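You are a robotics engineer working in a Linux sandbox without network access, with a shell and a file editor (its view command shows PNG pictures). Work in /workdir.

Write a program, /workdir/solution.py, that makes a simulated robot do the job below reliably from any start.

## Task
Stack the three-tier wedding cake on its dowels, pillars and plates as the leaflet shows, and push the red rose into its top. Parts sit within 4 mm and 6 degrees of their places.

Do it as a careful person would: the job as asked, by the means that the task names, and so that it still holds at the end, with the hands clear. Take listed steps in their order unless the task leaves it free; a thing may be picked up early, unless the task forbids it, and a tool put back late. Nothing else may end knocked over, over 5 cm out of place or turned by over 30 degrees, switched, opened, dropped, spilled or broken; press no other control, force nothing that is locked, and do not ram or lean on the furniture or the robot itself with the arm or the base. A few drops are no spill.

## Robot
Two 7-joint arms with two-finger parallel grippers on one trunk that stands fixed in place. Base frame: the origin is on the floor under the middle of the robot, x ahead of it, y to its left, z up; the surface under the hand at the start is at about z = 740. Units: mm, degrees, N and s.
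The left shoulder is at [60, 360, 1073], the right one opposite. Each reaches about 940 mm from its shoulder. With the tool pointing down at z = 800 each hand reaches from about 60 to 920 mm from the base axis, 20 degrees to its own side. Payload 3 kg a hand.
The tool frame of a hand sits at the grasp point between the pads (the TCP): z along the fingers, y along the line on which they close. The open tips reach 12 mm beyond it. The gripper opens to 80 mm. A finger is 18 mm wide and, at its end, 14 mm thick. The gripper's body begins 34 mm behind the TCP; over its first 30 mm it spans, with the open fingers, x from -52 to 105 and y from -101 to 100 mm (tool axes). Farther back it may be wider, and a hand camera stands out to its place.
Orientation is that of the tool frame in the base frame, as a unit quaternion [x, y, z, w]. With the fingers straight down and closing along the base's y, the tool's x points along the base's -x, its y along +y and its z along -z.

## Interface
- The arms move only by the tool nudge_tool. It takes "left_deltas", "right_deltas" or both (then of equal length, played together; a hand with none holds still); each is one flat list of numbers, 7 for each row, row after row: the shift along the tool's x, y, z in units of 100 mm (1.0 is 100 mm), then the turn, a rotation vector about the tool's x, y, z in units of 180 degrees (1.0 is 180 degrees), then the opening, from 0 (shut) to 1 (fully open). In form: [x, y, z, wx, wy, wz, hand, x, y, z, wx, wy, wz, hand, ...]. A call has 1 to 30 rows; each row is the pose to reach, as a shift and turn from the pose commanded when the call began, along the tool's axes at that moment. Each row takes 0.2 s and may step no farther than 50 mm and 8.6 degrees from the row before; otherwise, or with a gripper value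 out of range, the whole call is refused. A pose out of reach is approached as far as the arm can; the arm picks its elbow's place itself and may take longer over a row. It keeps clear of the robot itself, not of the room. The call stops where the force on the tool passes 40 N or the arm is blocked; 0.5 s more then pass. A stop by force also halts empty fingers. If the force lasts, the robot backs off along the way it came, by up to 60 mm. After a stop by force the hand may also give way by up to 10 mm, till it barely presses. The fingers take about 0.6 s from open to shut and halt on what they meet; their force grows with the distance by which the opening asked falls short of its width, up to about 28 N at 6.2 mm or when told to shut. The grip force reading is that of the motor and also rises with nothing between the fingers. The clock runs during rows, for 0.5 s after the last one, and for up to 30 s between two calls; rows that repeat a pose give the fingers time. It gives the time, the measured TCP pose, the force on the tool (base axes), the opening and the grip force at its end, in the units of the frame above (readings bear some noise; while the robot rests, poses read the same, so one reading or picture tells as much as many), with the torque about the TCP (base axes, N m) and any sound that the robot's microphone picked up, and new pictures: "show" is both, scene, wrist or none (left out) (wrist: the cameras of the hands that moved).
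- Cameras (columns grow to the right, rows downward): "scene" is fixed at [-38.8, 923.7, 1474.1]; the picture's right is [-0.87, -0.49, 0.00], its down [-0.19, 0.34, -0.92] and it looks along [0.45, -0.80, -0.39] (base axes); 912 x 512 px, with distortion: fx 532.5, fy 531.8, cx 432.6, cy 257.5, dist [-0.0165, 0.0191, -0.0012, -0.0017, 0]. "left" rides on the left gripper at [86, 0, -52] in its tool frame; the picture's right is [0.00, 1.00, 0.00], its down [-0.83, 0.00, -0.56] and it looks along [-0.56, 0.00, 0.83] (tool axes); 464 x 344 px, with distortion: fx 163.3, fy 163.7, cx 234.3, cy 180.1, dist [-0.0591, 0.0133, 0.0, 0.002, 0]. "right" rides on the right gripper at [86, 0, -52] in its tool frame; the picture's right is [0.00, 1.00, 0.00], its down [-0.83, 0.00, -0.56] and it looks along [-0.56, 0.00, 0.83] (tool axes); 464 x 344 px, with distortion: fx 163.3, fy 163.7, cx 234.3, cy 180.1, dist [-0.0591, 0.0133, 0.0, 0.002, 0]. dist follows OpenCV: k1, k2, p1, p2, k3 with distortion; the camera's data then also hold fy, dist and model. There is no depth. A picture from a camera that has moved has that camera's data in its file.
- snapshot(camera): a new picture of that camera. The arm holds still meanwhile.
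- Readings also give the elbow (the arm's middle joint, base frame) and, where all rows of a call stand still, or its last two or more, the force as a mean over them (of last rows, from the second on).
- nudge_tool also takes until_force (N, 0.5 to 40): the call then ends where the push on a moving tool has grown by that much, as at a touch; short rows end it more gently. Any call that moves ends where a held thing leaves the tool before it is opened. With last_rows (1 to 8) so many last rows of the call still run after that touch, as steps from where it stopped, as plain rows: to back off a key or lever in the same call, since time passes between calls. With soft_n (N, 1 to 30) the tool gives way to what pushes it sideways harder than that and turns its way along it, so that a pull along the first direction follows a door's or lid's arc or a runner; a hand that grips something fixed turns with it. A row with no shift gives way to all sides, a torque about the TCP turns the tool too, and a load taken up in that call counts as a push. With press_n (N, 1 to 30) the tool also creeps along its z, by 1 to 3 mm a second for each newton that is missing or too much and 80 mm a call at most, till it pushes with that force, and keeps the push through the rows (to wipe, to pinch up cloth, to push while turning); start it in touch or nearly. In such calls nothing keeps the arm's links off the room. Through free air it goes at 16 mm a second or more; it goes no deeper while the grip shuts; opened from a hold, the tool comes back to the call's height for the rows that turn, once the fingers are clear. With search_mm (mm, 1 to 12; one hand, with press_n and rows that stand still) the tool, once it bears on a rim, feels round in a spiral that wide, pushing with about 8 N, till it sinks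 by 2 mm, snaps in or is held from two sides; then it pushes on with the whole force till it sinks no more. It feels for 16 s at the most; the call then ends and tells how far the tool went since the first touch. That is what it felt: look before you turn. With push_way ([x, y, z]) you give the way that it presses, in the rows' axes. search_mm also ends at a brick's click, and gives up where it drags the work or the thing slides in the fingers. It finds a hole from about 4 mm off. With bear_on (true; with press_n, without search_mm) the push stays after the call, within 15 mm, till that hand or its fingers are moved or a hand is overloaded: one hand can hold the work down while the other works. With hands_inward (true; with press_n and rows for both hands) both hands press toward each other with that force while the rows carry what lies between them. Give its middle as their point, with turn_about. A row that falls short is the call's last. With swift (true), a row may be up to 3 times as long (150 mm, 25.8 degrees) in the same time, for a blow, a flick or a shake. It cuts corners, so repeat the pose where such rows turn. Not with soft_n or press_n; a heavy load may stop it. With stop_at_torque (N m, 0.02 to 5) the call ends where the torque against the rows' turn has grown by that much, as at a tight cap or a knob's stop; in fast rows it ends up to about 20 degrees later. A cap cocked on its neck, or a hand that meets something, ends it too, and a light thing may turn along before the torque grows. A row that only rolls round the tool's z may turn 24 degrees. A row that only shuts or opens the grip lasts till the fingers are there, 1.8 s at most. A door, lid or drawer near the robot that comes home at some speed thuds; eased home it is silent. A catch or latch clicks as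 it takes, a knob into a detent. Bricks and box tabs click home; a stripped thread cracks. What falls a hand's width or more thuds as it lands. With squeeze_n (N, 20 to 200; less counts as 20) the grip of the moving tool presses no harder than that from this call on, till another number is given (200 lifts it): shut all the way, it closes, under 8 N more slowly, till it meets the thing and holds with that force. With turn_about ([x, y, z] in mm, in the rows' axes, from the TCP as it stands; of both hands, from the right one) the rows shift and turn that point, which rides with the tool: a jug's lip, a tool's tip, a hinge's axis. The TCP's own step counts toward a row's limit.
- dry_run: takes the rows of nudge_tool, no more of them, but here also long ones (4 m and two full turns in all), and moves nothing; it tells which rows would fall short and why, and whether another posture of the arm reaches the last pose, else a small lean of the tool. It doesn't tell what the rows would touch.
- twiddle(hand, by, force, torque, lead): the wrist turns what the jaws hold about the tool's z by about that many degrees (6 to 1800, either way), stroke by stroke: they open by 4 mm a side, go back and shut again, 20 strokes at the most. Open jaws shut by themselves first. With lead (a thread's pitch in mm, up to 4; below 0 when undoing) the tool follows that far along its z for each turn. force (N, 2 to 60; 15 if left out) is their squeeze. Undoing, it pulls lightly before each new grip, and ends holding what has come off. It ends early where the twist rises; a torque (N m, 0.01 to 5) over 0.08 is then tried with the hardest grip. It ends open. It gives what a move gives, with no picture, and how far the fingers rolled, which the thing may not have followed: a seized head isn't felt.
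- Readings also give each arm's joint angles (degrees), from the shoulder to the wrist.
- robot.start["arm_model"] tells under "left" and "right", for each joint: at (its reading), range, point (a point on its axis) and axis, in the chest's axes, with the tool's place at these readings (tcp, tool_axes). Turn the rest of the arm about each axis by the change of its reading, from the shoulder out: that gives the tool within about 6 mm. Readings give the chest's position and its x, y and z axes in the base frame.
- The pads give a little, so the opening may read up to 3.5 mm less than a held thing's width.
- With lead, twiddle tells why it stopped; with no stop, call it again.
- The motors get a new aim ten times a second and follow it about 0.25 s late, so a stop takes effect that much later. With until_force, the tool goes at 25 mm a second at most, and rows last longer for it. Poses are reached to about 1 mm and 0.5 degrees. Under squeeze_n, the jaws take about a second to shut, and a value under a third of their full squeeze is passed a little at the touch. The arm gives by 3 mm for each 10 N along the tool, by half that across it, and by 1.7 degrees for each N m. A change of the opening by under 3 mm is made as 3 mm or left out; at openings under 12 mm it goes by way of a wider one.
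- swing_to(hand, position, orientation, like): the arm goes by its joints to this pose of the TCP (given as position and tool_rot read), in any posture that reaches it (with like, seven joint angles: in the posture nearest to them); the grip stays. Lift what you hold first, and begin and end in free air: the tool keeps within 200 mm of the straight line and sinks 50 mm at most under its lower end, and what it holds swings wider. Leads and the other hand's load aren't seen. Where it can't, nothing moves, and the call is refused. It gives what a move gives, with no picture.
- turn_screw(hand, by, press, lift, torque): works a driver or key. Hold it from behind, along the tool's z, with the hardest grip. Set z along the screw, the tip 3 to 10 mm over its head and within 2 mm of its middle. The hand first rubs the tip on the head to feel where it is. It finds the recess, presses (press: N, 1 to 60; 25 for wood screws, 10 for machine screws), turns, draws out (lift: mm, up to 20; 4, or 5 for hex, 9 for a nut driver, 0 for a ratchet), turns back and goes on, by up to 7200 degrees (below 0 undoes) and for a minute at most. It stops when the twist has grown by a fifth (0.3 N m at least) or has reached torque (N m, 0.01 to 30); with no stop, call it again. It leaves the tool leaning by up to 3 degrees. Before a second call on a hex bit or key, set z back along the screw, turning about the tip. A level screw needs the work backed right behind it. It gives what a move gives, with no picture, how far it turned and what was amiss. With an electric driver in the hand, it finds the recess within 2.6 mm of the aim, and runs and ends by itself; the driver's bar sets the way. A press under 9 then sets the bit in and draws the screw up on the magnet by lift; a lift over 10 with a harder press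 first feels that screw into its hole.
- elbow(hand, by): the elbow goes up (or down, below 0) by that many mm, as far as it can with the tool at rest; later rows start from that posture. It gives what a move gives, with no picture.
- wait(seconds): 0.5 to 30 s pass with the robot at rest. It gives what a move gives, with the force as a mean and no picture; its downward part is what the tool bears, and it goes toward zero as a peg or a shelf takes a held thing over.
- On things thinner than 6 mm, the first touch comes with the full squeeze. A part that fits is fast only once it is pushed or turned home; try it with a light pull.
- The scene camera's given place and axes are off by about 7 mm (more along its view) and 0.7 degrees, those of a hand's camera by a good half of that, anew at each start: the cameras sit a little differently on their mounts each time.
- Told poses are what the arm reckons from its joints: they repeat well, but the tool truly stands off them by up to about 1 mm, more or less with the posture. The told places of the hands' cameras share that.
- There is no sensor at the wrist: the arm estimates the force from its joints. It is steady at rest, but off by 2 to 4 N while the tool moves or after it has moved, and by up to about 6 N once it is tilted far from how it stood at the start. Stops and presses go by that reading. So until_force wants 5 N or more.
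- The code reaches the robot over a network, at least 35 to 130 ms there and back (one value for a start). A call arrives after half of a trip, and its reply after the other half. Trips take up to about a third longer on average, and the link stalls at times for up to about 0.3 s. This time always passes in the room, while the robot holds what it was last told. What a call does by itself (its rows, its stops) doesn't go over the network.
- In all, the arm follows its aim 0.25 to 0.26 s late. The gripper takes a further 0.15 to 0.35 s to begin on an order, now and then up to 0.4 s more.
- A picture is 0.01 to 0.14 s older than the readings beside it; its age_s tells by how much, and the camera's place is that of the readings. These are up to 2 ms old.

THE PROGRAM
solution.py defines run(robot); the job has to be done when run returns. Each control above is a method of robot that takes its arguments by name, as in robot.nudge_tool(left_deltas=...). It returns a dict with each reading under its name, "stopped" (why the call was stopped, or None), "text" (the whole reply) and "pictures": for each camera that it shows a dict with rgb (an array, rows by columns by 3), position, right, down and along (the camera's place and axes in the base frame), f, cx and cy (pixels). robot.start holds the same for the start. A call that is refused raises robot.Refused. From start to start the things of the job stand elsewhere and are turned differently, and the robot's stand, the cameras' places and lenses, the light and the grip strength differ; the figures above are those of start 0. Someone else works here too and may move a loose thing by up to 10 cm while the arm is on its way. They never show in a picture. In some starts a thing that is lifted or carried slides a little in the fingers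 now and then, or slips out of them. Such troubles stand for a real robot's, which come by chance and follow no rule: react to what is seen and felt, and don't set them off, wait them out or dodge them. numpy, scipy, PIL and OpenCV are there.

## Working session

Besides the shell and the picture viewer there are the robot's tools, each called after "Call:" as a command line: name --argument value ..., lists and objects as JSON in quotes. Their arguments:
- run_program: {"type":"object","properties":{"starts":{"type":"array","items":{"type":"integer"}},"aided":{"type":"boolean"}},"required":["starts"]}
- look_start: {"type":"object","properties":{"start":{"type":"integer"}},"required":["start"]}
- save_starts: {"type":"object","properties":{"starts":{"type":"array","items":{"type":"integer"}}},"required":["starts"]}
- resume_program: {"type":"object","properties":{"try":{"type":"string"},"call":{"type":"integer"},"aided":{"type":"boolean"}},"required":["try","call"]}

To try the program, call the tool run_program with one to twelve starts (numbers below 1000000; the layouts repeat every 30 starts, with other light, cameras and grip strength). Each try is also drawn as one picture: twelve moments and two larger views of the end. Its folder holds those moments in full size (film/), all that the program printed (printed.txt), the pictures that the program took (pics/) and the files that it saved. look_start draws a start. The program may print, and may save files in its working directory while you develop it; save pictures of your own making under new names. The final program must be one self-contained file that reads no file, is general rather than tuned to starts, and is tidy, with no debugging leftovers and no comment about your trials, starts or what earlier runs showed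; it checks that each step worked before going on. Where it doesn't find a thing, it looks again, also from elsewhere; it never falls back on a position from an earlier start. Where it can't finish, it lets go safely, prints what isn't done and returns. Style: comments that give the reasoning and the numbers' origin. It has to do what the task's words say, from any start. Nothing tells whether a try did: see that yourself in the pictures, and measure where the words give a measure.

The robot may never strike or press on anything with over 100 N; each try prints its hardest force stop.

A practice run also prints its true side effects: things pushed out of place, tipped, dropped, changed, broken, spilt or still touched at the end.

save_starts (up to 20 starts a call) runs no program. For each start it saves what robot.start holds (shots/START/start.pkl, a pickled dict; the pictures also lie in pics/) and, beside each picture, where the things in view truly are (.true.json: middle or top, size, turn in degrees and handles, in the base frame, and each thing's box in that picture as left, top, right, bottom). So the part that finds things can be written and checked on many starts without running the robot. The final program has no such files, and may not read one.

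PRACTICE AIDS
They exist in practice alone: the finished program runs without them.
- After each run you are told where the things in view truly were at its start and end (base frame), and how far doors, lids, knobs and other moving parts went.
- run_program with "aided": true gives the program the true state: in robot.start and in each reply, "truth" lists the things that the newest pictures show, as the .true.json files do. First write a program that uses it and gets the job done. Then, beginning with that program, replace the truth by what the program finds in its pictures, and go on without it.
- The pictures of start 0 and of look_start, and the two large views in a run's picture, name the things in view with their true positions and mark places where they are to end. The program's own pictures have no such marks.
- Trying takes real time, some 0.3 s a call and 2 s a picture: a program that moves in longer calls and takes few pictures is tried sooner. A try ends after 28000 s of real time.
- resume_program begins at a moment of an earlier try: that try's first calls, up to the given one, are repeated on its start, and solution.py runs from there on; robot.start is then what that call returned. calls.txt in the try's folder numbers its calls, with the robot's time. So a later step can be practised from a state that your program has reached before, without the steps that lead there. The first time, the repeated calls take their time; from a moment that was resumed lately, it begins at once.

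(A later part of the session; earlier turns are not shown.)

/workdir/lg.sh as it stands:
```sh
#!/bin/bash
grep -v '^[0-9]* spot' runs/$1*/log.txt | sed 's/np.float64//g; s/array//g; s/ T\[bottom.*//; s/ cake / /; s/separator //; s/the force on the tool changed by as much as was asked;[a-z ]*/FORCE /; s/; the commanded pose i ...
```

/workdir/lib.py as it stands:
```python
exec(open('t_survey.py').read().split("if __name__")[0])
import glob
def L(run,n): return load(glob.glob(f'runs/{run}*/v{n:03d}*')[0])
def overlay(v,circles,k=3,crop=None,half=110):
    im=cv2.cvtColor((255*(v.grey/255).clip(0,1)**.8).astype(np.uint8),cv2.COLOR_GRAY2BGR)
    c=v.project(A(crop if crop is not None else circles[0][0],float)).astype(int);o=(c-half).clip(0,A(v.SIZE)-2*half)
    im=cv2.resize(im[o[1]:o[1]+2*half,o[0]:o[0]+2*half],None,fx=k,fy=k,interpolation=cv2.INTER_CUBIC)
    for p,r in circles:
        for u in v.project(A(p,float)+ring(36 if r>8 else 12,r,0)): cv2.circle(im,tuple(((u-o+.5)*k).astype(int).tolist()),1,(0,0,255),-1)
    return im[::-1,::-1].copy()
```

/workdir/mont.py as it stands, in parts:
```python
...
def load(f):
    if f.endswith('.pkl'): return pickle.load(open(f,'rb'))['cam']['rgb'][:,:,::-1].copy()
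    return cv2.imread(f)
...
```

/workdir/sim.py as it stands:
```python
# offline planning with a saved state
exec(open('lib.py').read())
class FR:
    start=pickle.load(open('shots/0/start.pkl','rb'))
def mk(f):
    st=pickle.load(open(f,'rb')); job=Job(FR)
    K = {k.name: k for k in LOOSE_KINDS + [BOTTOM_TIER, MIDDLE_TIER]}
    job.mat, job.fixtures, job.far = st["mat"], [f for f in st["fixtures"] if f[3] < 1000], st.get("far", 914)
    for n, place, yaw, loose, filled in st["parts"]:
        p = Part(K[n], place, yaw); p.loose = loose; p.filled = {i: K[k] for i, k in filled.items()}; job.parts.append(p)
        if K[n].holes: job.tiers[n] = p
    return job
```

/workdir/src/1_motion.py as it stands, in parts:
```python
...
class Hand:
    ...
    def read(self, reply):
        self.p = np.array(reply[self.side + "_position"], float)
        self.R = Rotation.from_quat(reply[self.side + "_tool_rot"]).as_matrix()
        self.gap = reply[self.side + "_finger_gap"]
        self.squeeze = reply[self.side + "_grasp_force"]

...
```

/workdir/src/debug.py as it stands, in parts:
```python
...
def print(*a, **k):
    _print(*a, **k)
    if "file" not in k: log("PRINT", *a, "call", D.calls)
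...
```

Call:
run_program --starts '[23,27,28,29,30,31,32,33]' --aided true

```text
start 23: the program ran to its end; ended at 823 s after 553 calls; force stops 0; side effects: none; picture: runs/042_start23/film.png
truly, at the start (base frame, mm): bottom cake tier middle [795.0, 50.0, 796.0], turned -90.0 degrees; long cake dowel middle [630.0, -115.0, 814.0], turned -90.0 degrees; long cake pillar middle [697.0, -115.0, 780.0], turned -90.0 degrees; long cake dowel middle [630.0, -163.0, 814.0], turned -90.0 degrees; long cake pillar middle [697.0, -177.0, 780.0], turned -90.0 degrees; long cake dowel middle [630.0, -211.0, 814.0], turned -90.0 degrees; long cake pillar middle [697.0, -239.0, 780.0], turned -90.0 degrees; long cake dowel middle [630.0, -259.0, 814.0], turned -90.0 degrees; long cake pillar middle [697.0, -301.0, 780.0], turned -90.0 degrees; large separator plate middle [830.0, -255.0, 765.0], turned -90.0 degrees; middle cake tier middle [700.0, 320.0, 808.0], turned -90.0 degrees; short cake dowel middle [780.0, -115.0, 797.0], turned -90.0 degrees; short cake pillar middle [630.0, 110.0, 772.0], turned -90.0 degrees; short cake dowel middle [830.0, -115.0, 797.0], turned -90.0 degrees; short cake pillar middle [630.0, 50.0, 772.0], turned -90.0 degrees; short cake dowel middle [880.0, -115.0, 797.0], turned -90.0 degrees
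truly, at the end (base frame, mm): bottom cake tier middle [795.0, 50.0, 796.0], turned -90.0 degrees; long cake pillar middle [832.0, 12.0, 872.0], turned -90.0 degrees; long cake pillar middle [832.0, 86.0, 872.0], turned -75.0 degrees; long cake pillar middle [758.0, 12.0, 872.0], turned -68.0 degrees; long cake pillar middle [758.0, 86.0, 872.0], turned -90.0 degrees; large separator plate middle [795.0, 49.0, 906.0], turned -91.0 degrees; middle cake tier middle [795.0, 48.0, 943.0], turned -90.0 degrees; short cake pillar middle [828.0, 48.0, 1001.0], turned -90.0 degrees; short cake pillar middle [777.0, 19.0, 1001.0], turned -82.0 degrees; short cake pillar middle [777.0, 78.0, 1001.0], turned -82.0 degrees; small separator plate middle [794.0, 49.0, 1028.0], turned -90.0 degrees; top cake tier middle [794.0, 49.0, 1056.0], turned -90.0 degrees; large red sugar rose middle [794.0, 49.0, 1087.0], turned -68.0 degrees
Done: survey of the table
Done: long dowels
Done: long pillars
Done: large plate
Done: middle tier
Done: short dowels
Done: short pillars
Done: small plate
Done: top tier
Done: rose

start 27: the program ran to its end; ended at 745 s after 524 calls; force stops 0; side effects: none; picture: runs/042_start27/film.png
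truly, at the start (base frame, mm): bottom cake tier middle [795.0, 50.0, 796.0], turned -90.0 degrees; long cake dowel middle [630.0, -115.0, 814.0], turned -90.0 degrees; long cake pillar middle [697.0, -115.0, 780.0], turned -90.0 degrees; long cake dowel middle [630.0, -163.0, 814.0], turned -90.0 degrees; long cake pillar middle [697.0, -177.0, 780.0], turned -90.0 degrees; long cake dowel middle [630.0, -211.0, 814.0], turned -90.0 degrees; long cake pillar middle [697.0, -239.0, 780.0], turned -90.0 degrees; long cake dowel middle [630.0, -259.0, 814.0], turned -90.0 degrees; long cake pillar middle [697.0, -301.0, 780.0], turned -90.0 degrees; large separator plate middle [830.0, -255.0, 765.0], turned -90.0 degrees; middle cake tier middle [700.0, 320.0, 808.0], turned -90.0 degrees; short cake dowel middle [780.0, -115.0, 797.0], turned -90.0 degrees; short cake pillar middle [630.0, 110.0, 772.0], turned -90.0 degrees; short cake dowel middle [830.0, -115.0, 797.0], turned -90.0 degrees; short cake pillar middle [630.0, 50.0, 772.0], turned -90.0 degrees; short cake dowel middle [880.0, -115.0, 797.0], turned -90.0 degrees
truly, at the end (base frame, mm): bottom cake tier middle [795.0, 50.0, 796.0], turned -90.0 degrees; long cake pillar middle [832.0, 14.0, 872.0], turned -89.0 degrees; long cake pillar middle [758.0, 14.0, 872.0], turned -68.0 degrees; long cake pillar middle [758.0, 87.0, 872.0], turned -81.0 degrees; large separator plate middle [796.0, 51.0, 906.0], turned -90.0 degrees; middle cake tier middle [796.0, 52.0, 943.0], turned -89.0 degrees; short cake pillar middle [829.0, 53.0, 1001.0], turned -90.0 degrees; short cake pillar middle [779.0, 22.0, 1001.0], turned -82.0 degrees; short cake pillar middle [778.0, 80.0, 1001.0], turned -82.0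 degrees; small separator plate middle [792.0, 358.0, 765.0], turned -90.0 degrees; top cake tier middle [865.0, 240.0, 777.0], turned -90.0 degrees; large red sugar rose middle [631.0, -314.0, 783.0], turned -90.0 degrees
Done: survey of the table
Setback: stopped in row 4 (left hand): the held thing left the tool; the commanded pose is now the measured one
Done: long dowels
Done: long pillars
Done: large plate
Done: middle tier
Done: short dowels
Done: short pillars
Setback: the small plate is no longer where it was
Setback: the fingers met something on the way down to the small plate
Setback: the fingers met something on the way down to the small plate
Setback: the fingers met something on the way down to the small plate
Setback: the fingers met something on the way down to the small plate
Gave up: five attempts failed. Not done: small plate, top tier, rose.

start 28: the program ran to its end; ended at 800 s after 552 calls; force stops 0; side effects: none; picture: runs/042_start28/film.png
truly, at the start (base frame, mm): bottom cake tier middle [795.0, 50.0, 796.0], turned -90.0 degrees; long cake dowel middle [630.0, -115.0, 814.0], turned -90.0 degrees; long cake pillar middle [697.0, -115.0, 780.0], turned -90.0 degrees; long cake dowel middle [630.0, -163.0, 814.0], turned -90.0 degrees; long cake pillar middle [697.0, -177.0, 780.0], turned -90.0 degrees; long cake dowel middle [630.0, -211.0, 814.0], turned -90.0 degrees; long cake pillar middle [697.0, -239.0, 780.0], turned -90.0 degrees; long cake dowel middle [630.0, -259.0, 814.0], turned -90.0 degrees; long cake pillar middle [697.0, -301.0, 780.0], turned -90.0 degrees; large separator plate middle [830.0, -255.0, 765.0], turned -90.0 degrees; middle cake tier middle [700.0, 320.0, 808.0], turned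 -90.0 degrees; short cake dowel middle [780.0, -115.0, 797.0], turned -90.0 degrees; short cake pillar middle [630.0, 110.0, 772.0], turned -90.0 degrees; short cake dowel middle [830.0, -115.0, 797.0], turned -90.0 degrees; short cake pillar middle [630.0, 50.0, 772.0], turned -90.0 degrees; short cake dowel middle [880.0, -115.0, 797.0], turned -90.0 degrees
truly, at the end (base frame, mm): bottom cake tier middle [795.0, 50.0, 796.0], turned -90.0 degrees; long cake pillar middle [832.0, 14.0, 872.0], turned -90.0 degrees; long cake pillar middle [832.0, 87.0, 872.0], turned -76.0 degrees; long cake pillar middle [758.0, 14.0, 872.0], turned -68.0 degrees; long cake pillar middle [759.0, 88.0, 872.0], turned -86.0 degrees; large separator plate middle [795.0, 51.0, 906.0], turned -91.0 degrees; middle cake tier middle [794.0, 51.0, 943.0], turned -91.0 degrees; short cake pillar middle [828.0, 50.0, 1001.0], turned -90.0 degrees; short cake pillar middle [777.0, 21.0, 1001.0], turned -82.0 degrees; short cake pillar middle [777.0, 80.0, 1001.0], turned -82.0 degrees; small separator plate middle [794.0, 50.0, 1028.0], turned -90.0 degrees; top cake tier middle [793.0, 49.0, 1056.0], turned -89.0 degrees; large red sugar rose middle [793.0, 50.0, 1087.0], turned -74.0 degrees
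Done: survey of the table
Done: long dowels
Done: long pillars
Done: large plate
Done: middle tier
Done: short dowels
Done: short pillars
Done: small plate
Done: top tier
Done: rose

start 29: the program ran to its end; ended at 826 s after 547 calls; force stops 0; side effects: none; picture: runs/042_start29/film.png
truly, at the start (base frame, mm): bottom cake tier middle [795.0, 50.0, 796.0], turned -90.0 degrees; long cake dowel middle [630.0, -115.0, 814.0], turned -90.0 degrees; long cake pillar middle [697.0, -115.0, 780.0], turned -90.0 degrees; long cake dowel middle [630.0, -163.0, 814.0], turned -90.0 degrees; long cake pillar middle [697.0, -177.0, 780.0], turned -90.0 degrees; long cake dowel middle [630.0, -211.0, 814.0], turned -90.0 degrees; long cake pillar middle [697.0, -239.0, 780.0], turned -90.0 degrees; long cake dowel middle [630.0, -259.0, 814.0], turned -90.0 degrees; long cake pillar middle [697.0, -301.0, 780.0], turned -90.0 degrees; large separator plate middle [830.0, -255.0, 765.0], turned -90.0 degrees; middle cake tier middle [700.0, 320.0, 808.0], turned -90.0 degrees; short cake dowel middle [780.0, -115.0, 797.0], turned -90.0 degrees; short cake pillar middle [630.0, 110.0, 772.0], turned -90.0 degrees; short cake dowel middle [830.0, -115.0, 797.0], turned -90.0 degrees; short cake pillar middle [630.0, 50.0, 772.0], turned -90.0 degrees; short cake dowel middle [880.0, -115.0, 797.0], turned -90.0 degrees
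truly, at the end (base frame, mm): bottom cake tier middle [795.0, 50.0, 796.0], turned -90.0 degrees; long cake pillar middle [832.0, 14.0, 872.0], turned -89.0 degrees; long cake pillar middle [832.0, 87.0, 872.0], turned -74.0 degrees; long cake pillar middle [759.0, 13.0, 872.0], turned -68.0 degrees; long cake pillar middle [758.0, 87.0, 872.0], turned -82.0 degrees; large separator plate middle [795.0, 51.0, 906.0], turned -89.0 degrees; middle cake tier middle [795.0, 51.0, 943.0], turned -89.0 degrees; short cake pillar middle [829.0, 52.0, 1001.0], turned -89.0 degrees; short cake pillar middle [778.0, 21.0, 1001.0], turned -82.0 degrees; short cake pillar middle [777.0, 80.0, 1001.0], turned -81.0 degrees; small separator plate middle [794.0, 52.0, 1028.0], turned -88.0 degrees; top cake tier middle [794.0, 51.0, 1056.0], turned -90.0 degrees; large red sugar rose middle [794.0, 52.0, 1087.0], turned -68.0 degrees
Done: survey of the table
Done: long dowels
Done: long pillars
Done: large plate
Done: middle tier
Done: short dowels
Done: short pillars
Done: small plate
Done: top tier
Done: rose

start 30: the program ran to its end; ended at 796 s after 546 calls; force stops 0; side effects: none; picture: runs/042_start30/film.png
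truly, at the start (base frame, mm): bottom cake tier middle [795.0, 50.0, 796.0], turned -90.0 degrees; long cake dowel middle [630.0, -115.0, 814.0], turned -90.0 degrees; long cake pillar middle [697.0, -115.0, 780.0], turned -90.0 degrees; long cake dowel middle [630.0, -163.0, 814.0], turned -90.0 degrees; long cake pillar middle [697.0, -177.0, 780.0], turned -90.0 degrees; long cake dowel middle [630.0, -211.0, 814.0], turned -90.0 degrees; long cake pillar middle [697.0, -239.0, 780.0], turned -90.0 degrees; long cake dowel middle [630.0, -259.0, 814.0], turned -90.0 degrees; long cake pillar middle [697.0, -301.0, 780.0], turned -90.0 degrees; large separator plate middle [830.0, -255.0, 765.0], turned -90.0 degrees; middle cake tier middle [700.0, 320.0, 808.0], turned -90.0 degrees; short cake dowel middle [780.0, -115.0, 797.0], turned -90.0 degrees; short cake pillar middle [630.0, 110.0, 772.0], turned -90.0 degrees; short cake dowel middle [830.0, -115.0, 797.0], turned -90.0 degrees; short cake pillar middle [630.0, 50.0, 772.0], turned -90.0 degrees; short cake dowel middle [880.0, -115.0, 797.0], turned -90.0 degrees
truly, at the end (base frame, mm): bottom cake tier middle [795.0, 50.0, 796.0], turned -90.0 degrees; long cake pillar middle [832.0, 14.0, 872.0], turned -90.0 degrees; long cake pillar middle [832.0, 87.0, 872.0], turned -75.0 degrees; long cake pillar middle [758.0, 14.0, 872.0], turned -67.0 degrees; long cake pillar middle [758.0, 87.0, 872.0], turned -91.0 degrees; large separator plate middle [795.0, 51.0, 906.0], turned -90.0 degrees; middle cake tier middle [794.0, 51.0, 943.0], turned -91.0 degrees; short cake pillar middle [828.0, 50.0, 1001.0], turned -89.0 degrees; short cake pillar middle [777.0, 22.0, 1001.0], turned -82.0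 degrees; short cake pillar middle [778.0, 81.0, 1001.0], turned -82.0 degrees; small separator plate middle [794.0, 50.0, 1028.0], turned -91.0 degrees; top cake tier middle [794.0, 50.0, 1056.0], turned -90.0 degrees; large red sugar rose middle [794.0, 51.0, 1087.0], turned -68.0 degrees
Done: survey of the table
Done: long dowels
Done: long pillars
Done: large plate
Done: middle tier
Done: short dowels
Done: short pillars
Done: small plate
Done: top tier
Done: rose

start 31: the program ran to its end; ended at 793 s after 551 calls; force stops 0; side effects: none; picture: runs/042_start31/film.png
truly, at the start (base frame, mm): bottom cake tier middle [795.0, 50.0, 796.0], turned -90.0 degrees; long cake dowel middle [630.0, -115.0, 814.0], turned -90.0 degrees; long cake pillar middle [697.0, -115.0, 780.0], turned -90.0 degrees; long cake dowel middle [630.0, -163.0, 814.0], turned -90.0 degrees; long cake pillar middle [697.0, -177.0, 780.0], turned -90.0 degrees; long cake dowel middle [630.0, -211.0, 814.0], turned -90.0 degrees; long cake pillar middle [697.0, -239.0, 780.0], turned -90.0 degrees; long cake dowel middle [630.0, -259.0, 814.0], turned -90.0 degrees; long cake pillar middle [697.0, -301.0, 780.0], turned -90.0 degrees; large separator plate middle [830.0, -255.0, 765.0], turned -90.0 degrees; middle cake tier middle [700.0, 320.0, 808.0], turned -90.0 degrees; short cake dowel middle [780.0, -115.0, 797.0], turned -90.0 degrees; short cake pillar middle [630.0, 110.0, 772.0], turned -90.0 degrees; short cake dowel middle [830.0, -115.0, 797.0], turned -90.0 degrees; short cake pillar middle [630.0, 50.0, 772.0], turned -90.0 degrees; short cake dowel middle [880.0, -115.0, 797.0], turned -90.0 degrees
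truly, at the end (base frame, mm): bottom cake tier middle [795.0, 50.0, 796.0], turned -90.0 degrees; long cake pillar middle [832.0, 13.0, 872.0], turned -91.0 degrees; long cake pillar middle [832.0, 86.0, 872.0], turned -75.0 degrees; long cake pillar middle [759.0, 12.0, 872.0], turned -68.0 degrees; long cake pillar middle [759.0, 86.0, 872.0], turned -83.0 degrees; large separator plate middle [796.0, 49.0, 906.0], turned -90.0 degrees; middle cake tier middle [795.0, 50.0, 943.0], turned -89.0 degrees; short cake pillar middle [829.0, 51.0, 1001.0], turned -90.0 degrees; short cake pillar middle [778.0, 20.0, 1001.0], turned -82.0 degrees; short cake pillar middle [777.0, 78.0, 1001.0], turned -83.0 degrees; small separator plate middle [794.0, 49.0, 1028.0], turned -89.0 degrees; top cake tier middle [794.0, 49.0, 1056.0], turned -90.0 degrees; large red sugar rose middle [794.0, 49.0, 1087.0], turned -67.0 degrees
Done: survey of the table
Done: long dowels
Done: long pillars
Done: large plate
Done: middle tier
Done: short dowels
Done: short pillars
Done: small plate
Done: top tier
Done: rose

start 32: the program ran to its end; ended at 823 s after 547 calls; force stops 0; side effects: none; picture: runs/042_start32/film.png
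truly, at the start (base frame, mm): bottom cake tier middle [795.0, 50.0, 796.0], turned -90.0 degrees; long cake dowel middle [630.0, -115.0, 814.0], turned -90.0 degrees; long cake pillar middle [697.0, -115.0, 780.0], turned -90.0 degrees; long cake dowel middle [630.0, -163.0, 814.0], turned -90.0 degrees; long cake pillar middle [697.0, -177.0, 780.0], turned -90.0 degrees; long cake dowel middle [630.0, -211.0, 814.0], turned -90.0 degrees; long cake pillar middle [697.0, -239.0, 780.0], turned -90.0 degrees; long cake dowel middle [630.0, -259.0, 814.0], turned -90.0 degrees; long cake pillar middle [697.0, -301.0, 780.0], turned -90.0 degrees; large separator plate middle [830.0, -255.0, 765.0], turned -90.0 degrees; middle cake tier middle [700.0, 320.0, 808.0], turned -90.0 degrees; short cake dowel middle [780.0, -115.0, 797.0], turned -90.0 degrees; short cake pillar middle [630.0, 110.0, 772.0], turned -90.0 degrees; short cake dowel middle [830.0, -115.0, 797.0], turned -90.0 degrees; short cake pillar middle [630.0, 50.0, 772.0], turned -90.0 degrees; short cake dowel middle [880.0, -115.0, 797.0], turned -90.0 degrees
truly, at the end (base frame, mm): bottom cake tier middle [795.0, 50.0, 796.0], turned -90.0 degrees; long cake pillar middle [832.0, 13.0, 872.0], turned -91.0 degrees; long cake pillar middle [833.0, 87.0, 872.0], turned -68.0 degrees; long cake pillar middle [758.0, 14.0, 872.0], turned -68.0 degrees; long cake pillar middle [759.0, 87.0, 872.0], turned -74.0 degrees; large separator plate middle [795.0, 50.0, 906.0], turned -91.0 degrees; middle cake tier middle [795.0, 50.0, 943.0], turned -90.0 degrees; short cake pillar middle [829.0, 50.0, 1001.0], turned -90.0 degrees; short cake pillar middle [778.0, 21.0, 1001.0], turned -82.0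 degrees; short cake pillar middle [778.0, 80.0, 1001.0], turned -82.0 degrees; small separator plate middle [794.0, 50.0, 1028.0], turned -90.0 degrees; top cake tier middle [794.0, 49.0, 1056.0], turned -90.0 degrees; large red sugar rose middle [794.0, 50.0, 1087.0], turned -68.0 degrees
Done: survey of the table
Done: long dowels
Done: long pillars
Done: large plate
Done: middle tier
Done: short dowels
Done: short pillars
Done: small plate
Done: top tier
Done: rose

start 33: the program ran to its end; ended at 418 s after 278 calls; force stops 0; side effects: none; picture: runs/042_start33/film.png
truly, at the start (base frame, mm): bottom cake tier middle [795.0, 50.0, 796.0], turned -90.0 degrees; long cake dowel middle [630.0, -115.0, 814.0], turned -90.0 degrees; long cake pillar middle [697.0, -115.0, 780.0], turned -90.0 degrees; long cake dowel middle [630.0, -163.0, 814.0], turned -90.0 degrees; long cake pillar middle [697.0, -177.0, 780.0], turned -90.0 degrees; long cake dowel middle [630.0, -211.0, 814.0], turned -90.0 degrees; long cake pillar middle [697.0, -239.0, 780.0], turned -90.0 degrees; long cake dowel middle [630.0, -259.0, 814.0], turned -90.0 degrees; long cake pillar middle [697.0, -301.0, 780.0], turned -90.0 degrees; large separator plate middle [830.0, -255.0, 765.0], turned -90.0 degrees; middle cake tier middle [700.0, 320.0, 808.0], turned -90.0 degrees; short cake dowel middle [780.0, -115.0, 797.0], turned -90.0 degrees; short cake pillar middle [630.0, 110.0, 772.0], turned -90.0 degrees; short cake dowel middle [830.0, -115.0, 797.0], turned -90.0 degrees; short cake pillar middle [630.0, 50.0, 772.0], turned -90.0 degrees; short cake dowel middle [880.0, -115.0, 797.0], turned -90.0 degrees
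truly, at the end (base frame, mm): bottom cake tier middle [795.0, 50.0, 795.0], turned -90.0 degrees; long cake pillar middle [832.0, 13.0, 870.0], turned -90.0 degrees; long cake pillar middle [832.0, 86.0, 870.0], turned -76.0 degrees; long cake dowel middle [759.0, 86.0, 827.0], turned -75.0 degrees; long cake pillar middle [656.0, -51.0, 763.0], turned -7.0 degrees; long cake dowel middle [781.0, 65.0, 846.0], turned 147.0 degrees; long cake pillar middle [758.0, 86.0, 870.0], turned -90.0 degrees; large separator plate middle [830.0, -255.0, 765.0], turned -90.0 degrees; middle cake tier middle [700.0, 320.0, 808.0], turned -90.0 degrees; short cake dowel middle [780.0, -115.0, 797.0], turned -90.0 degrees; short cake pillar middle [630.0, 110.0, 772.0], turned -90.0 degrees; short cake dowel middle [830.0, -115.0, 797.0], turned -90.0 degrees; short cake pillar middle [630.0, 50.0, 772.0], turned -90.0 degrees; short cake dowel middle [880.0, -115.0, 797.0], turned -90.0 degrees; short cake pillar middle [630.0, -10.0, 772.0], turned -90.0 degrees; small separator plate middle [860.0, 375.0, 765.0], turned -90.0 degrees
Done: survey of the table
Done: long dowels
Gave up: the long pillar is neither at its place nor on the table. Not done: long pillars, large plate, middle tier, short dowels, short pillars, small plate, top tier, rose.
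```

```bash
cd /workdir; ./lg.sh 042_start33 | cut -c1-220 | tail -n +3; grep "measure_tier" runs/042_start33/log.txt | tail -3
```

```text
28 PRINT Done: survey of the table call 18
28 plan long dowel [ 630.  -114.   874.7] left lean 30 yaws -38 -22 call 18
43   v9 inspect [ 629.  -114.8  874.7] d [-1.  -0.8  0. ] fit 0.98 T[long dowel [ 630. -115.] y-90 t0 z[754. 874.]]
45   v10 pick [ 628.9 -114.3  874.7] d [-0.1  0.5  0. ] fit 0.98 T[long dowel [ 630. -115.] y-90 t0 z[754. 874.]]
50   picked gap 11.0 F 30.9 q [ 36  37   3 104 -14   9  14]
55   carried [832.5  85.6 971.3] gap 11.0 F 30.8 q [15 43  5 81 -4 27 -1]
55     held long dowel off [ 1.5  0.4 -3.3] tilt 1
55   v11 measure_tier [795.3  49.4 841.8] d [ 0.1  0.  -0.8] fit 0.75
72   stop ['lower'] row 15 (left hand): FORCE [-1.5, 0.8, 1.6] [0.5, -0.3, 0.1]
76   v12 confirm [794.5  49.9 842.6] d [-0.9  0.5  0. ] fit 0.98 T[long dowel [831.  87.] y-69 t0 z[767. 887.]]
76   v12 measure_tier [795.8  49.2 841.6] d [ 0.5 -0.1 -1. ] fit 0.83
76 plan long dowel [ 630.  -162.   874.7] left lean 30 yaws -38 -22 call 45
79   v13 inspect [ 629.1 -162.7  874.7] d [-0.9 -0.7  0. ] fit 0.98 T[long dowel [ 630. -163.] y-90 t0 z[754. 874.]]
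82   v14 pick [ 628.9 -162.5  874.7] d [-0.2  0.2  0. ] fit 0.98 T[long dowel [ 630. -163.] y-90 t0 z[754. 874.]]
87   picked gap 11.0 F 30.7 q [ 40  42   2  95 -12  14  15]
91   carried [832.8  12.6 970.6] gap 11.0 F 31.3 q [23 49  2 70 -4 31  4]
91     held long dowel off [ 0.2 -0.6 -0.6] tilt 0
91   v15 measure_tier [794.5  49.7 842.8] d [-1.4  0.5  0.2] fit 0.49
110   v16 confirm [794.1  49.7 842.6] d [-0.4  0.   0. ] fit 0.97 T[long dowel [831.  13.] y-75 t0 z[767. 887.]]
110   v16 measure_tier [794.5  49.6 842.3] d [ 0.  -0.1 -0.3] fit 0.57
110 plan long dowel [ 630.  -213.   874.7] left lean 30 yaws -45 -22 call 69
114   v17 inspect [ 629.1 -210.5  874.7] d [-0.9  2.5  0. ] fit 0.98 T[long dowel [ 630. -211.] y-90 t0 z[754. 874.]]
116   v18 pick [ 628.8 -210.2  874.7] d [-0.4  0.3  0. ] fit 0.97 T[long dowel [ 630. -211.] y-90 t0 z[754. 874.]]
121   picked gap 11.0 F 30.9 q [ 40  47   6  85 -11  19   7]
125   carried [757.7  86.4 971.7] gap 11.0 F 31.2 q [ 18  30   4 102  -3  18   0]
125     held long dowel off [ 0.3  0.6 -0.7] tilt 0
125   v19 measure_tier [795.   49.6 842.1] d [ 0.5  0.  -0.5] fit 0.98
145   v20 confirm [794.5  49.4 842.6] d [-0.5 -0.1  0. ] fit 0.99 T[long dowel [758.  86.] y-68 t0 z[767. 887.]]
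145   v20 measure_tier [794.9  49.4 842.1] d [-0.  -0.1 -0.5] fit 0.98
145 plan long dowel [ 630.  -261.   874.7] right lean 30 yaws 15 30 call 94
152   v21 inspect [ 629.6 -259.4  874.7] d [-0.4  1.6  0. ] fit 0.97 T[long dowel [ 630. -259.] y-90 t0 z[754. 874.]]
154   v22 pick [ 629.  -259.9  874.7] d [-0.6 -0.5  0. ] fit 0.98 T[long dowel [ 630. -259.] y-90 t0 z[754. 874.]]
160   picked gap 11.0 F 31.1 q [  1  18  13 138  28  -6 -31]
164   carried [758.   12.8 970.4] gap 11.0 F 31.2 q [28 37  0 90  3 22 -4]
164     held long dowel off [ 0.   0.2 -0.4] tilt 0
164   v23 measure_tier [795.3  49.4 842.4] d [ 0.4  0.  -0.1] fit 0.96
179   stop ['lower'] row 3 (right hand): FORCE [-0.4, -0.7, -1.0] [0.7, 1.0, 1.2]
180   stop ['lower'] row 3 (right hand): FORCE [-0.8, 0.0, -0.8] [-0.4, 1.2, 1.3]
180   lower stopped at [757.7  11.7 944.9] goal 879.6
194   pressed home long dowel
194   v24 confirm [796.5  48.3 842.6] d [ 1.2 -1.1  0. ] fit 0.29 
205   pressed home long dowel
205   v25 confirm [796.6  48.1 842.6] d [ 1.4 -1.4  0. ] fit 0.28 
207   v26 confirm [798.8  45.6 842.6] d [ 3.5 -3.8  0. ] fit 0.29 
209   v27 confirm [793.7  51.  842.6] d [-1.5  1.5  0. ] fit 0.64 
209   v27 measure_tier [795.3  49.6 841.6] d [ 0.   0.1 -1. ] fit 0.84
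209 PRINT Done: long dowels call 135
209 plan long pillar [ 696.  -177.   810.7] left lean 30 yaws -38 -22 call 135
219   v29 inspect [ 696.3 -176.5  810.7] d [0.3 0.5 0. ] fit 0.64 T[long pillar [ 697. -177.] y-90 t0 z[750. 810.]]
222   v30 pick [ 695.6 -176.2  810.7] d [-0.6  0.3  0. ] fit 0.44 T[long pillar [ 697. -177.] y-90 t0 z[750. 810.]]
227   picked gap 25.0 F 31.3 q [39 59  1 73 -7 18  8]
232   carried [832.4  86.2 954.2] gap 25.0 F 30.6 q [17 44  3 82  0 24 -4]
232     held long pillar off [ 0.6 -0.2 -1.2] tilt 1
232   v31 measure_tier [794.8  50.1 841.6] d [-0.5  0.5 -1. ] fit 0.56
250   v32 confirm [791.5  50.7 842.6] d [-3.3  0.6  0. ] fit 1.00 T[long pillar [832.  86.] y-76 t0 z[840. 900.]]
250   v32 measure_tier [794.4  50.1 841.6] d [-0.4  0.  -1. ] fit 0.54
250 plan long pillar [ 696.  -114.   810.7] right lean 30 yaws 22 22 call 163
260   v34 inspect [ 696.6 -116.2  810.7] d [ 0.6 -2.2  0. ] fit 0.80 T[long pillar [ 697. -115.] y-90 t0 z[750. 810.]]
262   v35 pick [ 696.  -116.5  810.7] d [-0.6 -0.3  0. ] fit 0.63 T[long pillar [ 697. -115.] y-90 t0 z[750. 810.]]
267   picked gap 25.5 F 30.7 q [ 21  38   2 116  12  -3 -12]
271   carried [831.1  13.6 953.3] gap 25.5 F 31.0 q [30 53 -6 66  5 32  2]
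271     held long pillar off [ 0.9  0.4 -1.3] tilt 0
271   v36 measure_tier [794.8  49.2 841.6] d [ 0.4 -0.9 -1. ] fit 0.75
290   v37 confirm [792.4  47.9 842.6] d [-2.4 -1.4  0. ] fit 0.99 T[long pillar [832.  13.] y-90 t0 z[840. 900.]]
290   v37 measure_tier [795.1  48.7 841.6] d [ 0.3 -0.5 -1. ] fit 0.76
290 plan long pillar [ 696.  -300.   810.7] right lean 30 yaws 30 30 call 190
296   v39 inspect [ 696.4 -302.3  810.7] d [ 0.4 -2.3  0. ] fit 0.68 T[long pillar [ 697. -301.] y-90 t0 z[750. 810.]]
298   v40 pick [ 696.2 -301.8  810.7] d [-0.1  0.5  0. ] fit 0.41 T[long pillar [ 697. -301.] y-90 t0 z[750. 810.]]
303   picked gap 25.0 F 31.3 q [-16  35  25 121  39  -1 -67]
308   carried [757.5  85.3 953.6] gap 25.0 F 31.5 q [35 46 -3 78  1 26  3]
308     held long pillar off [ 0.5  0.7 -0.6] tilt 0
308   v41 measure_tier [793.5  49.  841.6] d [-1.5  0.3 -1. ] fit 0.63
326   v42 confirm [790.9  46.7 842.6] d [-2.6 -2.3  0. ] fit 0.99 T[long pillar [757.  86.] y-90 t0 z[840. 900.]]
326   v42 measure_tier [792.5  48.1 841.6] d [-1.  -0.9 -1. ] fit 0.70
326 plan long pillar [ 696.  -240.   810.7] right lean 30 yaws 8 30 call 216
332   v44 inspect [ 696.4 -240.   810.7] d [0.4 0.  0. ] fit 0.52 T[long pillar [ 697. -239.] y-90 t0 z[750. 810.]]
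334   v45 pick [ 695.6 -239.8  810.7] d [-0.8  0.2  0. ] fit 0.50 T[long pillar [ 697. -239.] y-90 t0 z[750. 810.]]
339   picked gap 25.0 F 30.9 q [ 16  34  -2 123  15  -8  -9]
344   carried [755.5  12.1 954.3] gap 25.0 F 31.2 q [34 38 -6 91 10 21 -9]
344     held long pillar off [ 0.5 -0.1 -0.3] tilt 1
344   v46 measure_tier [792.9  48.4 841.6] d [ 0.5  0.3 -1. ] fit 0.51
360   stop ['lower'] row 9 (right hand): FORCE [-0.3, -0.2, -0.5] [-0.6, 0.3, 1.1]
364   SOUND ['release'] thud
364   v47 confirm [798.8  45.4 842.6] d [ 5.9 -3.   0. ] fit -0.01 
372   pressed home long pillar
372   v48 confirm [799.2  43.8 842.6] d [ 6.3 -4.6  0. ] fit -0.05 
374   v49 confirm [789.3  54.9 842.6] d [-3.6  6.5  0. ] fit 0.18 
376   v50 confirm [798.   42.  842.6] d [ 5.  -6.5  0. ] fit 0.26 
414 PRINT Gave up: the long pillar is neither at its place nor on the table. Not done: long pillars, large plate, middle tier, short dowels, short pillars, small plate, top tier, rose. call 
418 end cpu 18 calls 278 pics 61
308   v41 measure_tier [793.5  49.  841.6] d [-1.5  0.3 -1. ] fit 0.63 T[bottom cake tier [795.  50.] y-90 t0 z[749. 841.]]
326   v42 measure_tier [792.5  48.1 841.6] d [-1.  -0.9 -1. ] fit 0.70 T[bottom cake tier [795.  50.] y-90 t0 z[749. 841.]]
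344   v46 measure_tier [792.9  48.4 841.6] d [ 0.5  0.3 -1. ] fit 0.51 T[bottom cake tier [795.  50.] y-90 t0 z[749. 841.]]
```

View /workdir/runs/042_start33/film.png

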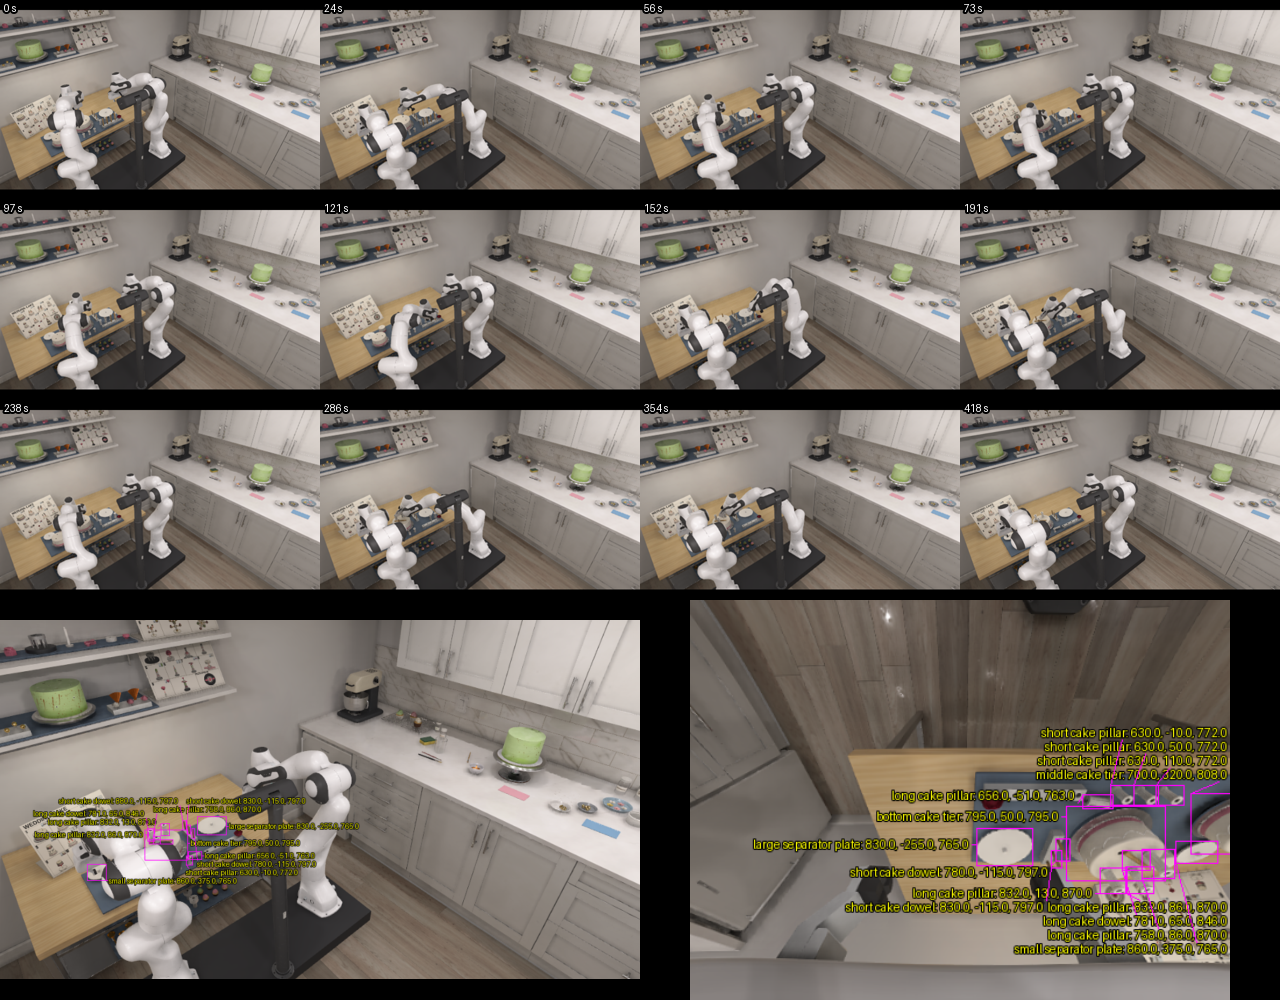

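```bash
cd /workdir; cat mont.py; cat > t7.py <<'E'
exec(open('sim.py').read())
ims=[]
for n in (23,24,25,26,27,31):
    f=glob.glob(f'runs/042_start33/v{n:03d}*')[0]; d=pickle.load(open(f,'rb'))
    print(n,[(t['name'],t['centre'],t['tilt'],t['foot_top_z']) for t in d['o']['truth'] if ('long cake dowel' in t['name'] or 'bottom' in t['name'])])
    ims.append(d['cam']['rgb'][::-1,::-1,::-1].copy())
cv2.imwrite('v/a.png',np.vstack([np.hstack(ims[:3]),np.hstack(ims[3:])]))
E
python3 t7.py; sed -n 105,130p runs/042_start33/calls.txt | paste - - - -
```

```text
import sys,cv2,pickle,numpy as np
def load(f):
    if f.endswith('.pkl'): return pickle.load(open(f,'rb'))['cam']['rgb'][:,:,::-1].copy()
    return cv2.imread(f)
def mont(files,out,k=2,cols=2,flip=True,gam=.75):
    ims=[]
    for f in files:
        f,*crop=f.split(':')
        import glob;f=sorted(glob.glob(f))[0];im=load(f)
        if flip and im.shape[1]==464: im=im[::-1,::-1]
        if crop:
            x,y,w=map(int,crop[0].split(','));im=im[y:y+int(w*344/464),x:x+w]
        im=cv2.resize(im,(int(464*k),int(344*k)),interpolation=cv2.INTER_CUBIC)
        im=(255*(im/255.)**gam).astype(np.uint8)
        cv2.putText(im,f.split('/')[-1],(5,20),0,.6,(0,255,255),2);ims.append(im)
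    while len(ims)%cols: ims.append(ims[0]*0)
    cv2.imwrite(out,np.vstack([np.hstack(ims[i:i+cols]) for i in range(0,len(ims),cols)]))
if __name__=='__main__':
    mont(sys.argv[4:],sys.argv[1],float(sys.argv[2]),int(sys.argv[3]))
23 [('bottom cake tier', [795.0, 50.0, 796.0], 0, [750.0, 842.0]), ('long cake dowel', [831.0, 87.0, 827.0], 0, [767.0, 887.0]), ('long cake dowel', [831.0, 13.0, 827.0], 0, [767.0, 887.0]), ('long cake dowel', [758.0, 86.0, 827.0], 0, [767.0, 887.0]), ('long cake dowel', [758.0, 13.0, 920.0], 0, [860.0, 980.0])]
24 [('bottom cake tier', [795.0, 50.0, 795.0], 0, [749.0, 841.0]), ('long cake dowel', [831.0, 86.0, 827.0], 0, [767.0, 887.0]), ('long cake dowel', [832.0, 13.0, 827.0], 0, [767.0, 887.0]), ('long cake dowel', [758.0, 86.0, 827.0], 0, [767.0, 887.0]), ('long cake dowel', [780.0, 65.0, 847.0], 90, [839.0, 854.0])]
25 [('bottom cake tier', [795.0, 50.0, 795.0], 0, [749.0, 841.0]), ('long cake dowel', [831.0, 86.0, 827.0], 0, [767.0, 887.0]), ('long cake dowel', [832.0, 13.0, 827.0], 0, [767.0, 887.0]), ('long cake dowel', [758.0, 86.0, 827.0], 0, [767.0, 887.0]), ('long cake dowel', [780.0, 65.0, 847.0], 90, [839.0, 854.0])]
26 [('bottom cake tier', [795.0, 50.0, 795.0], 0, [749.0, 841.0]), ('long cake dowel', [831.0, 86.0, 827.0], 0, [767.0, 887.0]), ('long cake dowel', [832.0, 13.0, 827.0], 0, [767.0, 887.0]), ('long cake dowel', [758.0, 86.0, 827.0], 0, [767.0, 887.0]), ('long cake dowel', [780.0, 65.0, 847.0], 90, [839.0, 854.0])]
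27 [('bottom cake tier', [795.0, 50.0, 795.0], 0, [749.0, 841.0]), ('long cake dowel', [831.0, 86.0, 827.0], 0, [767.0, 887.0]), ('long cake dowel', [832.0, 13.0, 827.0], 0, [767.0, 887.0]), ('long cake dowel', [758.0, 86.0, 827.0], 0, [767.0, 887.0]), ('long cake dowel', [780.0, 65.0, 847.0], 90, [839.0, 854.0])]
31 [('bottom cake tier', [795.0, 50.0, 795.0], 0, [749.0, 841.0]), ('long cake dowel', [831.0, 86.0, 827.0], 0, [767.0, 887.0]), ('long cake dowel', [832.0, 13.0, 827.0], 0, [767.0, 887.0]), ('long cake dowel', [758.0, 86.0, 827.0], 0, [767.0, 887.0]), ('long cake dowel', [780.0, 65.0, 847.0], 90, [839.0, 854.0])]
105 164.1 s nudge_tool	106 164.2 s snapshot	107 165.3 s nudge_tool	108 166.3 s nudge_tool
109 167.7 s nudge_tool	110 169.1 s nudge_tool	111 170.5 s nudge_tool	112 171.9 s nudge_tool
113 173.4 s nudge_tool	114 174.8 s nudge_tool	115 176.2 s nudge_tool	116 177.4 s nudge_tool
117 178.7 s nudge_tool	118 179.8 s nudge_tool	119 181.1 s nudge_tool	120 182.4 s nudge_tool
121 184.1 s nudge_tool	122 185.7 s nudge_tool	123 190.7 s nudge_tool	124 192.7 s nudge_tool
125 194.3 s nudge_tool	126 194.4 s snapshot	127 196.0 s nudge_tool	128 201.0 s nudge_tool
129 203.0 s nudge_tool	130 204.6 s nudge_tool		
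```

View /workdir/v/a.png

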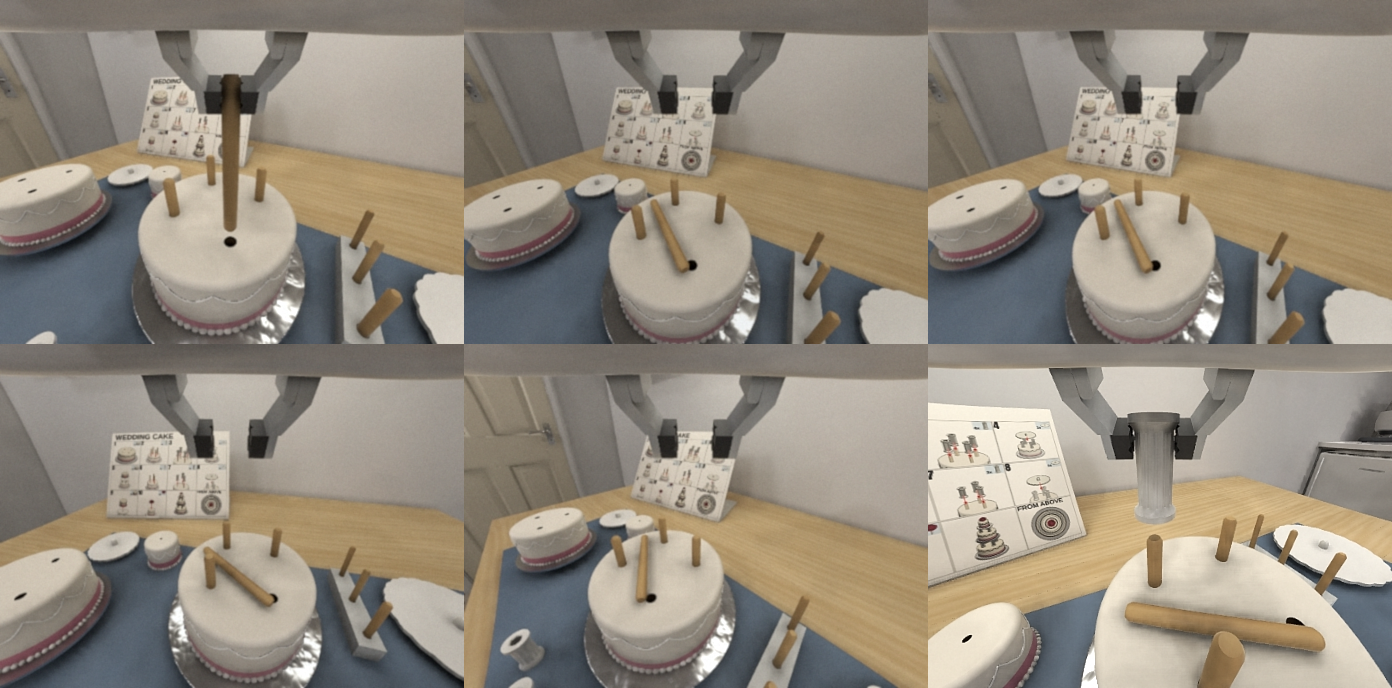

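```bash
cd /workdir; ./lg.sh 042_start27 | cut -c1-200 | grep -B8 -A10 "Setback: stopped"; ./lg.sh 042_start27 | cut -c1-200 | sed -n '/Done: short pillars/,$p' | head -30
```

```text
687 PRINT Done: short pillars call 474
687 plan small plate [858.  372.  779.8] left lean 35 yaws 0 0 call 474
693   v89 inspect [859.3 375.  779.8] d [1.3 3.  0. ] fit 0.75 
695   v90 pick [863.8 371.7 779.8] d [ 4.5 -3.3  0. ] fit -0.03 
704 PRINT Setback: the small plate is no longer where it was call 488
704 plan small plate [793.3 357.  779.8] left lean 35 yaws 0 0 call 488
708   v95 inspect [791.5 358.  779.8] d [-1.8  1.   0. ] fit 0.72 
711   v96 pick [790.5 357.4 779.8] d [-1.  -0.6  0. ] fit 0.56 
713   stop ['lower'] row 5 (left hand): FORCE [-1.3, 0.4, -0.4] [-1.6, -1.5, 0.7]
714   stop ['lower'] row 2 (left hand): FORCE [-0.2, -0.2, -0.3] [-1.4, -1.7, 0.7]
714   lower stopped at [791.3 357.7 784.5] goal 781.3
714 PRINT Setback: the fingers met something on the way down to the small plate call 497
714 plan small plate [791.5 358.  779.8] left lean 35 yaws 0 0 call 497
718   v98 inspect [791.5 357.9 779.8] d [ 0.  -0.1  0. ] fit 0.71 
720   v99 pick [790.2 357.4 779.8] d [-1.3 -0.5  0. ] fit 0.55 
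722   stop ['lower'] row 5 (left hand): FORCE [-0.5, -2.6, 1.4] [-0.8, -0.9, 1.2]
723   stop ['lower'] row 2 (left hand): FORCE [-1.9, 0.1, 0.7] [-1.0, -1.2, 0.9]
723   lower stopped at [791.2 358.3 785.8] goal 781.3
723 PRINT Setback: the fingers met something on the way down to the small plate call 506
723 plan small plate [791.5 357.9 779.8] left lean 35 yaws 0 0 call 506
728   v101 inspect [791.5 357.9 779.8] d [0. 0. 0.] fit 0.71 
730   v102 pick [791.  357.5 779.8] d [-0.5 -0.4  0. ] fit 0.50 
732   stop ['lower'] row 5 (left hand): FORCE [-0.6, -0.4, 1.0] [-0.8, -0.7, 2.8]
733   stop ['lower'] row 2 (left hand): FORCE [-0.3, -0.3, -0.2] [-0.9, -1.0, 2.6]
733   lower stopped at [791.1 358.2 785.6] goal 781.3
733 PRINT Setback: the fingers met something on the way down to the small plate call 515
733 plan small plate [791.5 357.9 779.8] left lean 35 yaws 0 0 call 515
737   v104 inspect [791.6 358.  779.8] d [0.1 0.1 0. ] fit 0.70 
738   v105 pick [790.4 357.4 779.8] d [-1.3 -0.6  0. ] fit 0.57 
740   stop ['lower'] row 5 (left hand): FORCE [-2.1, -0.7, 0.3] [-0.3, -1.1, 0.5]
```

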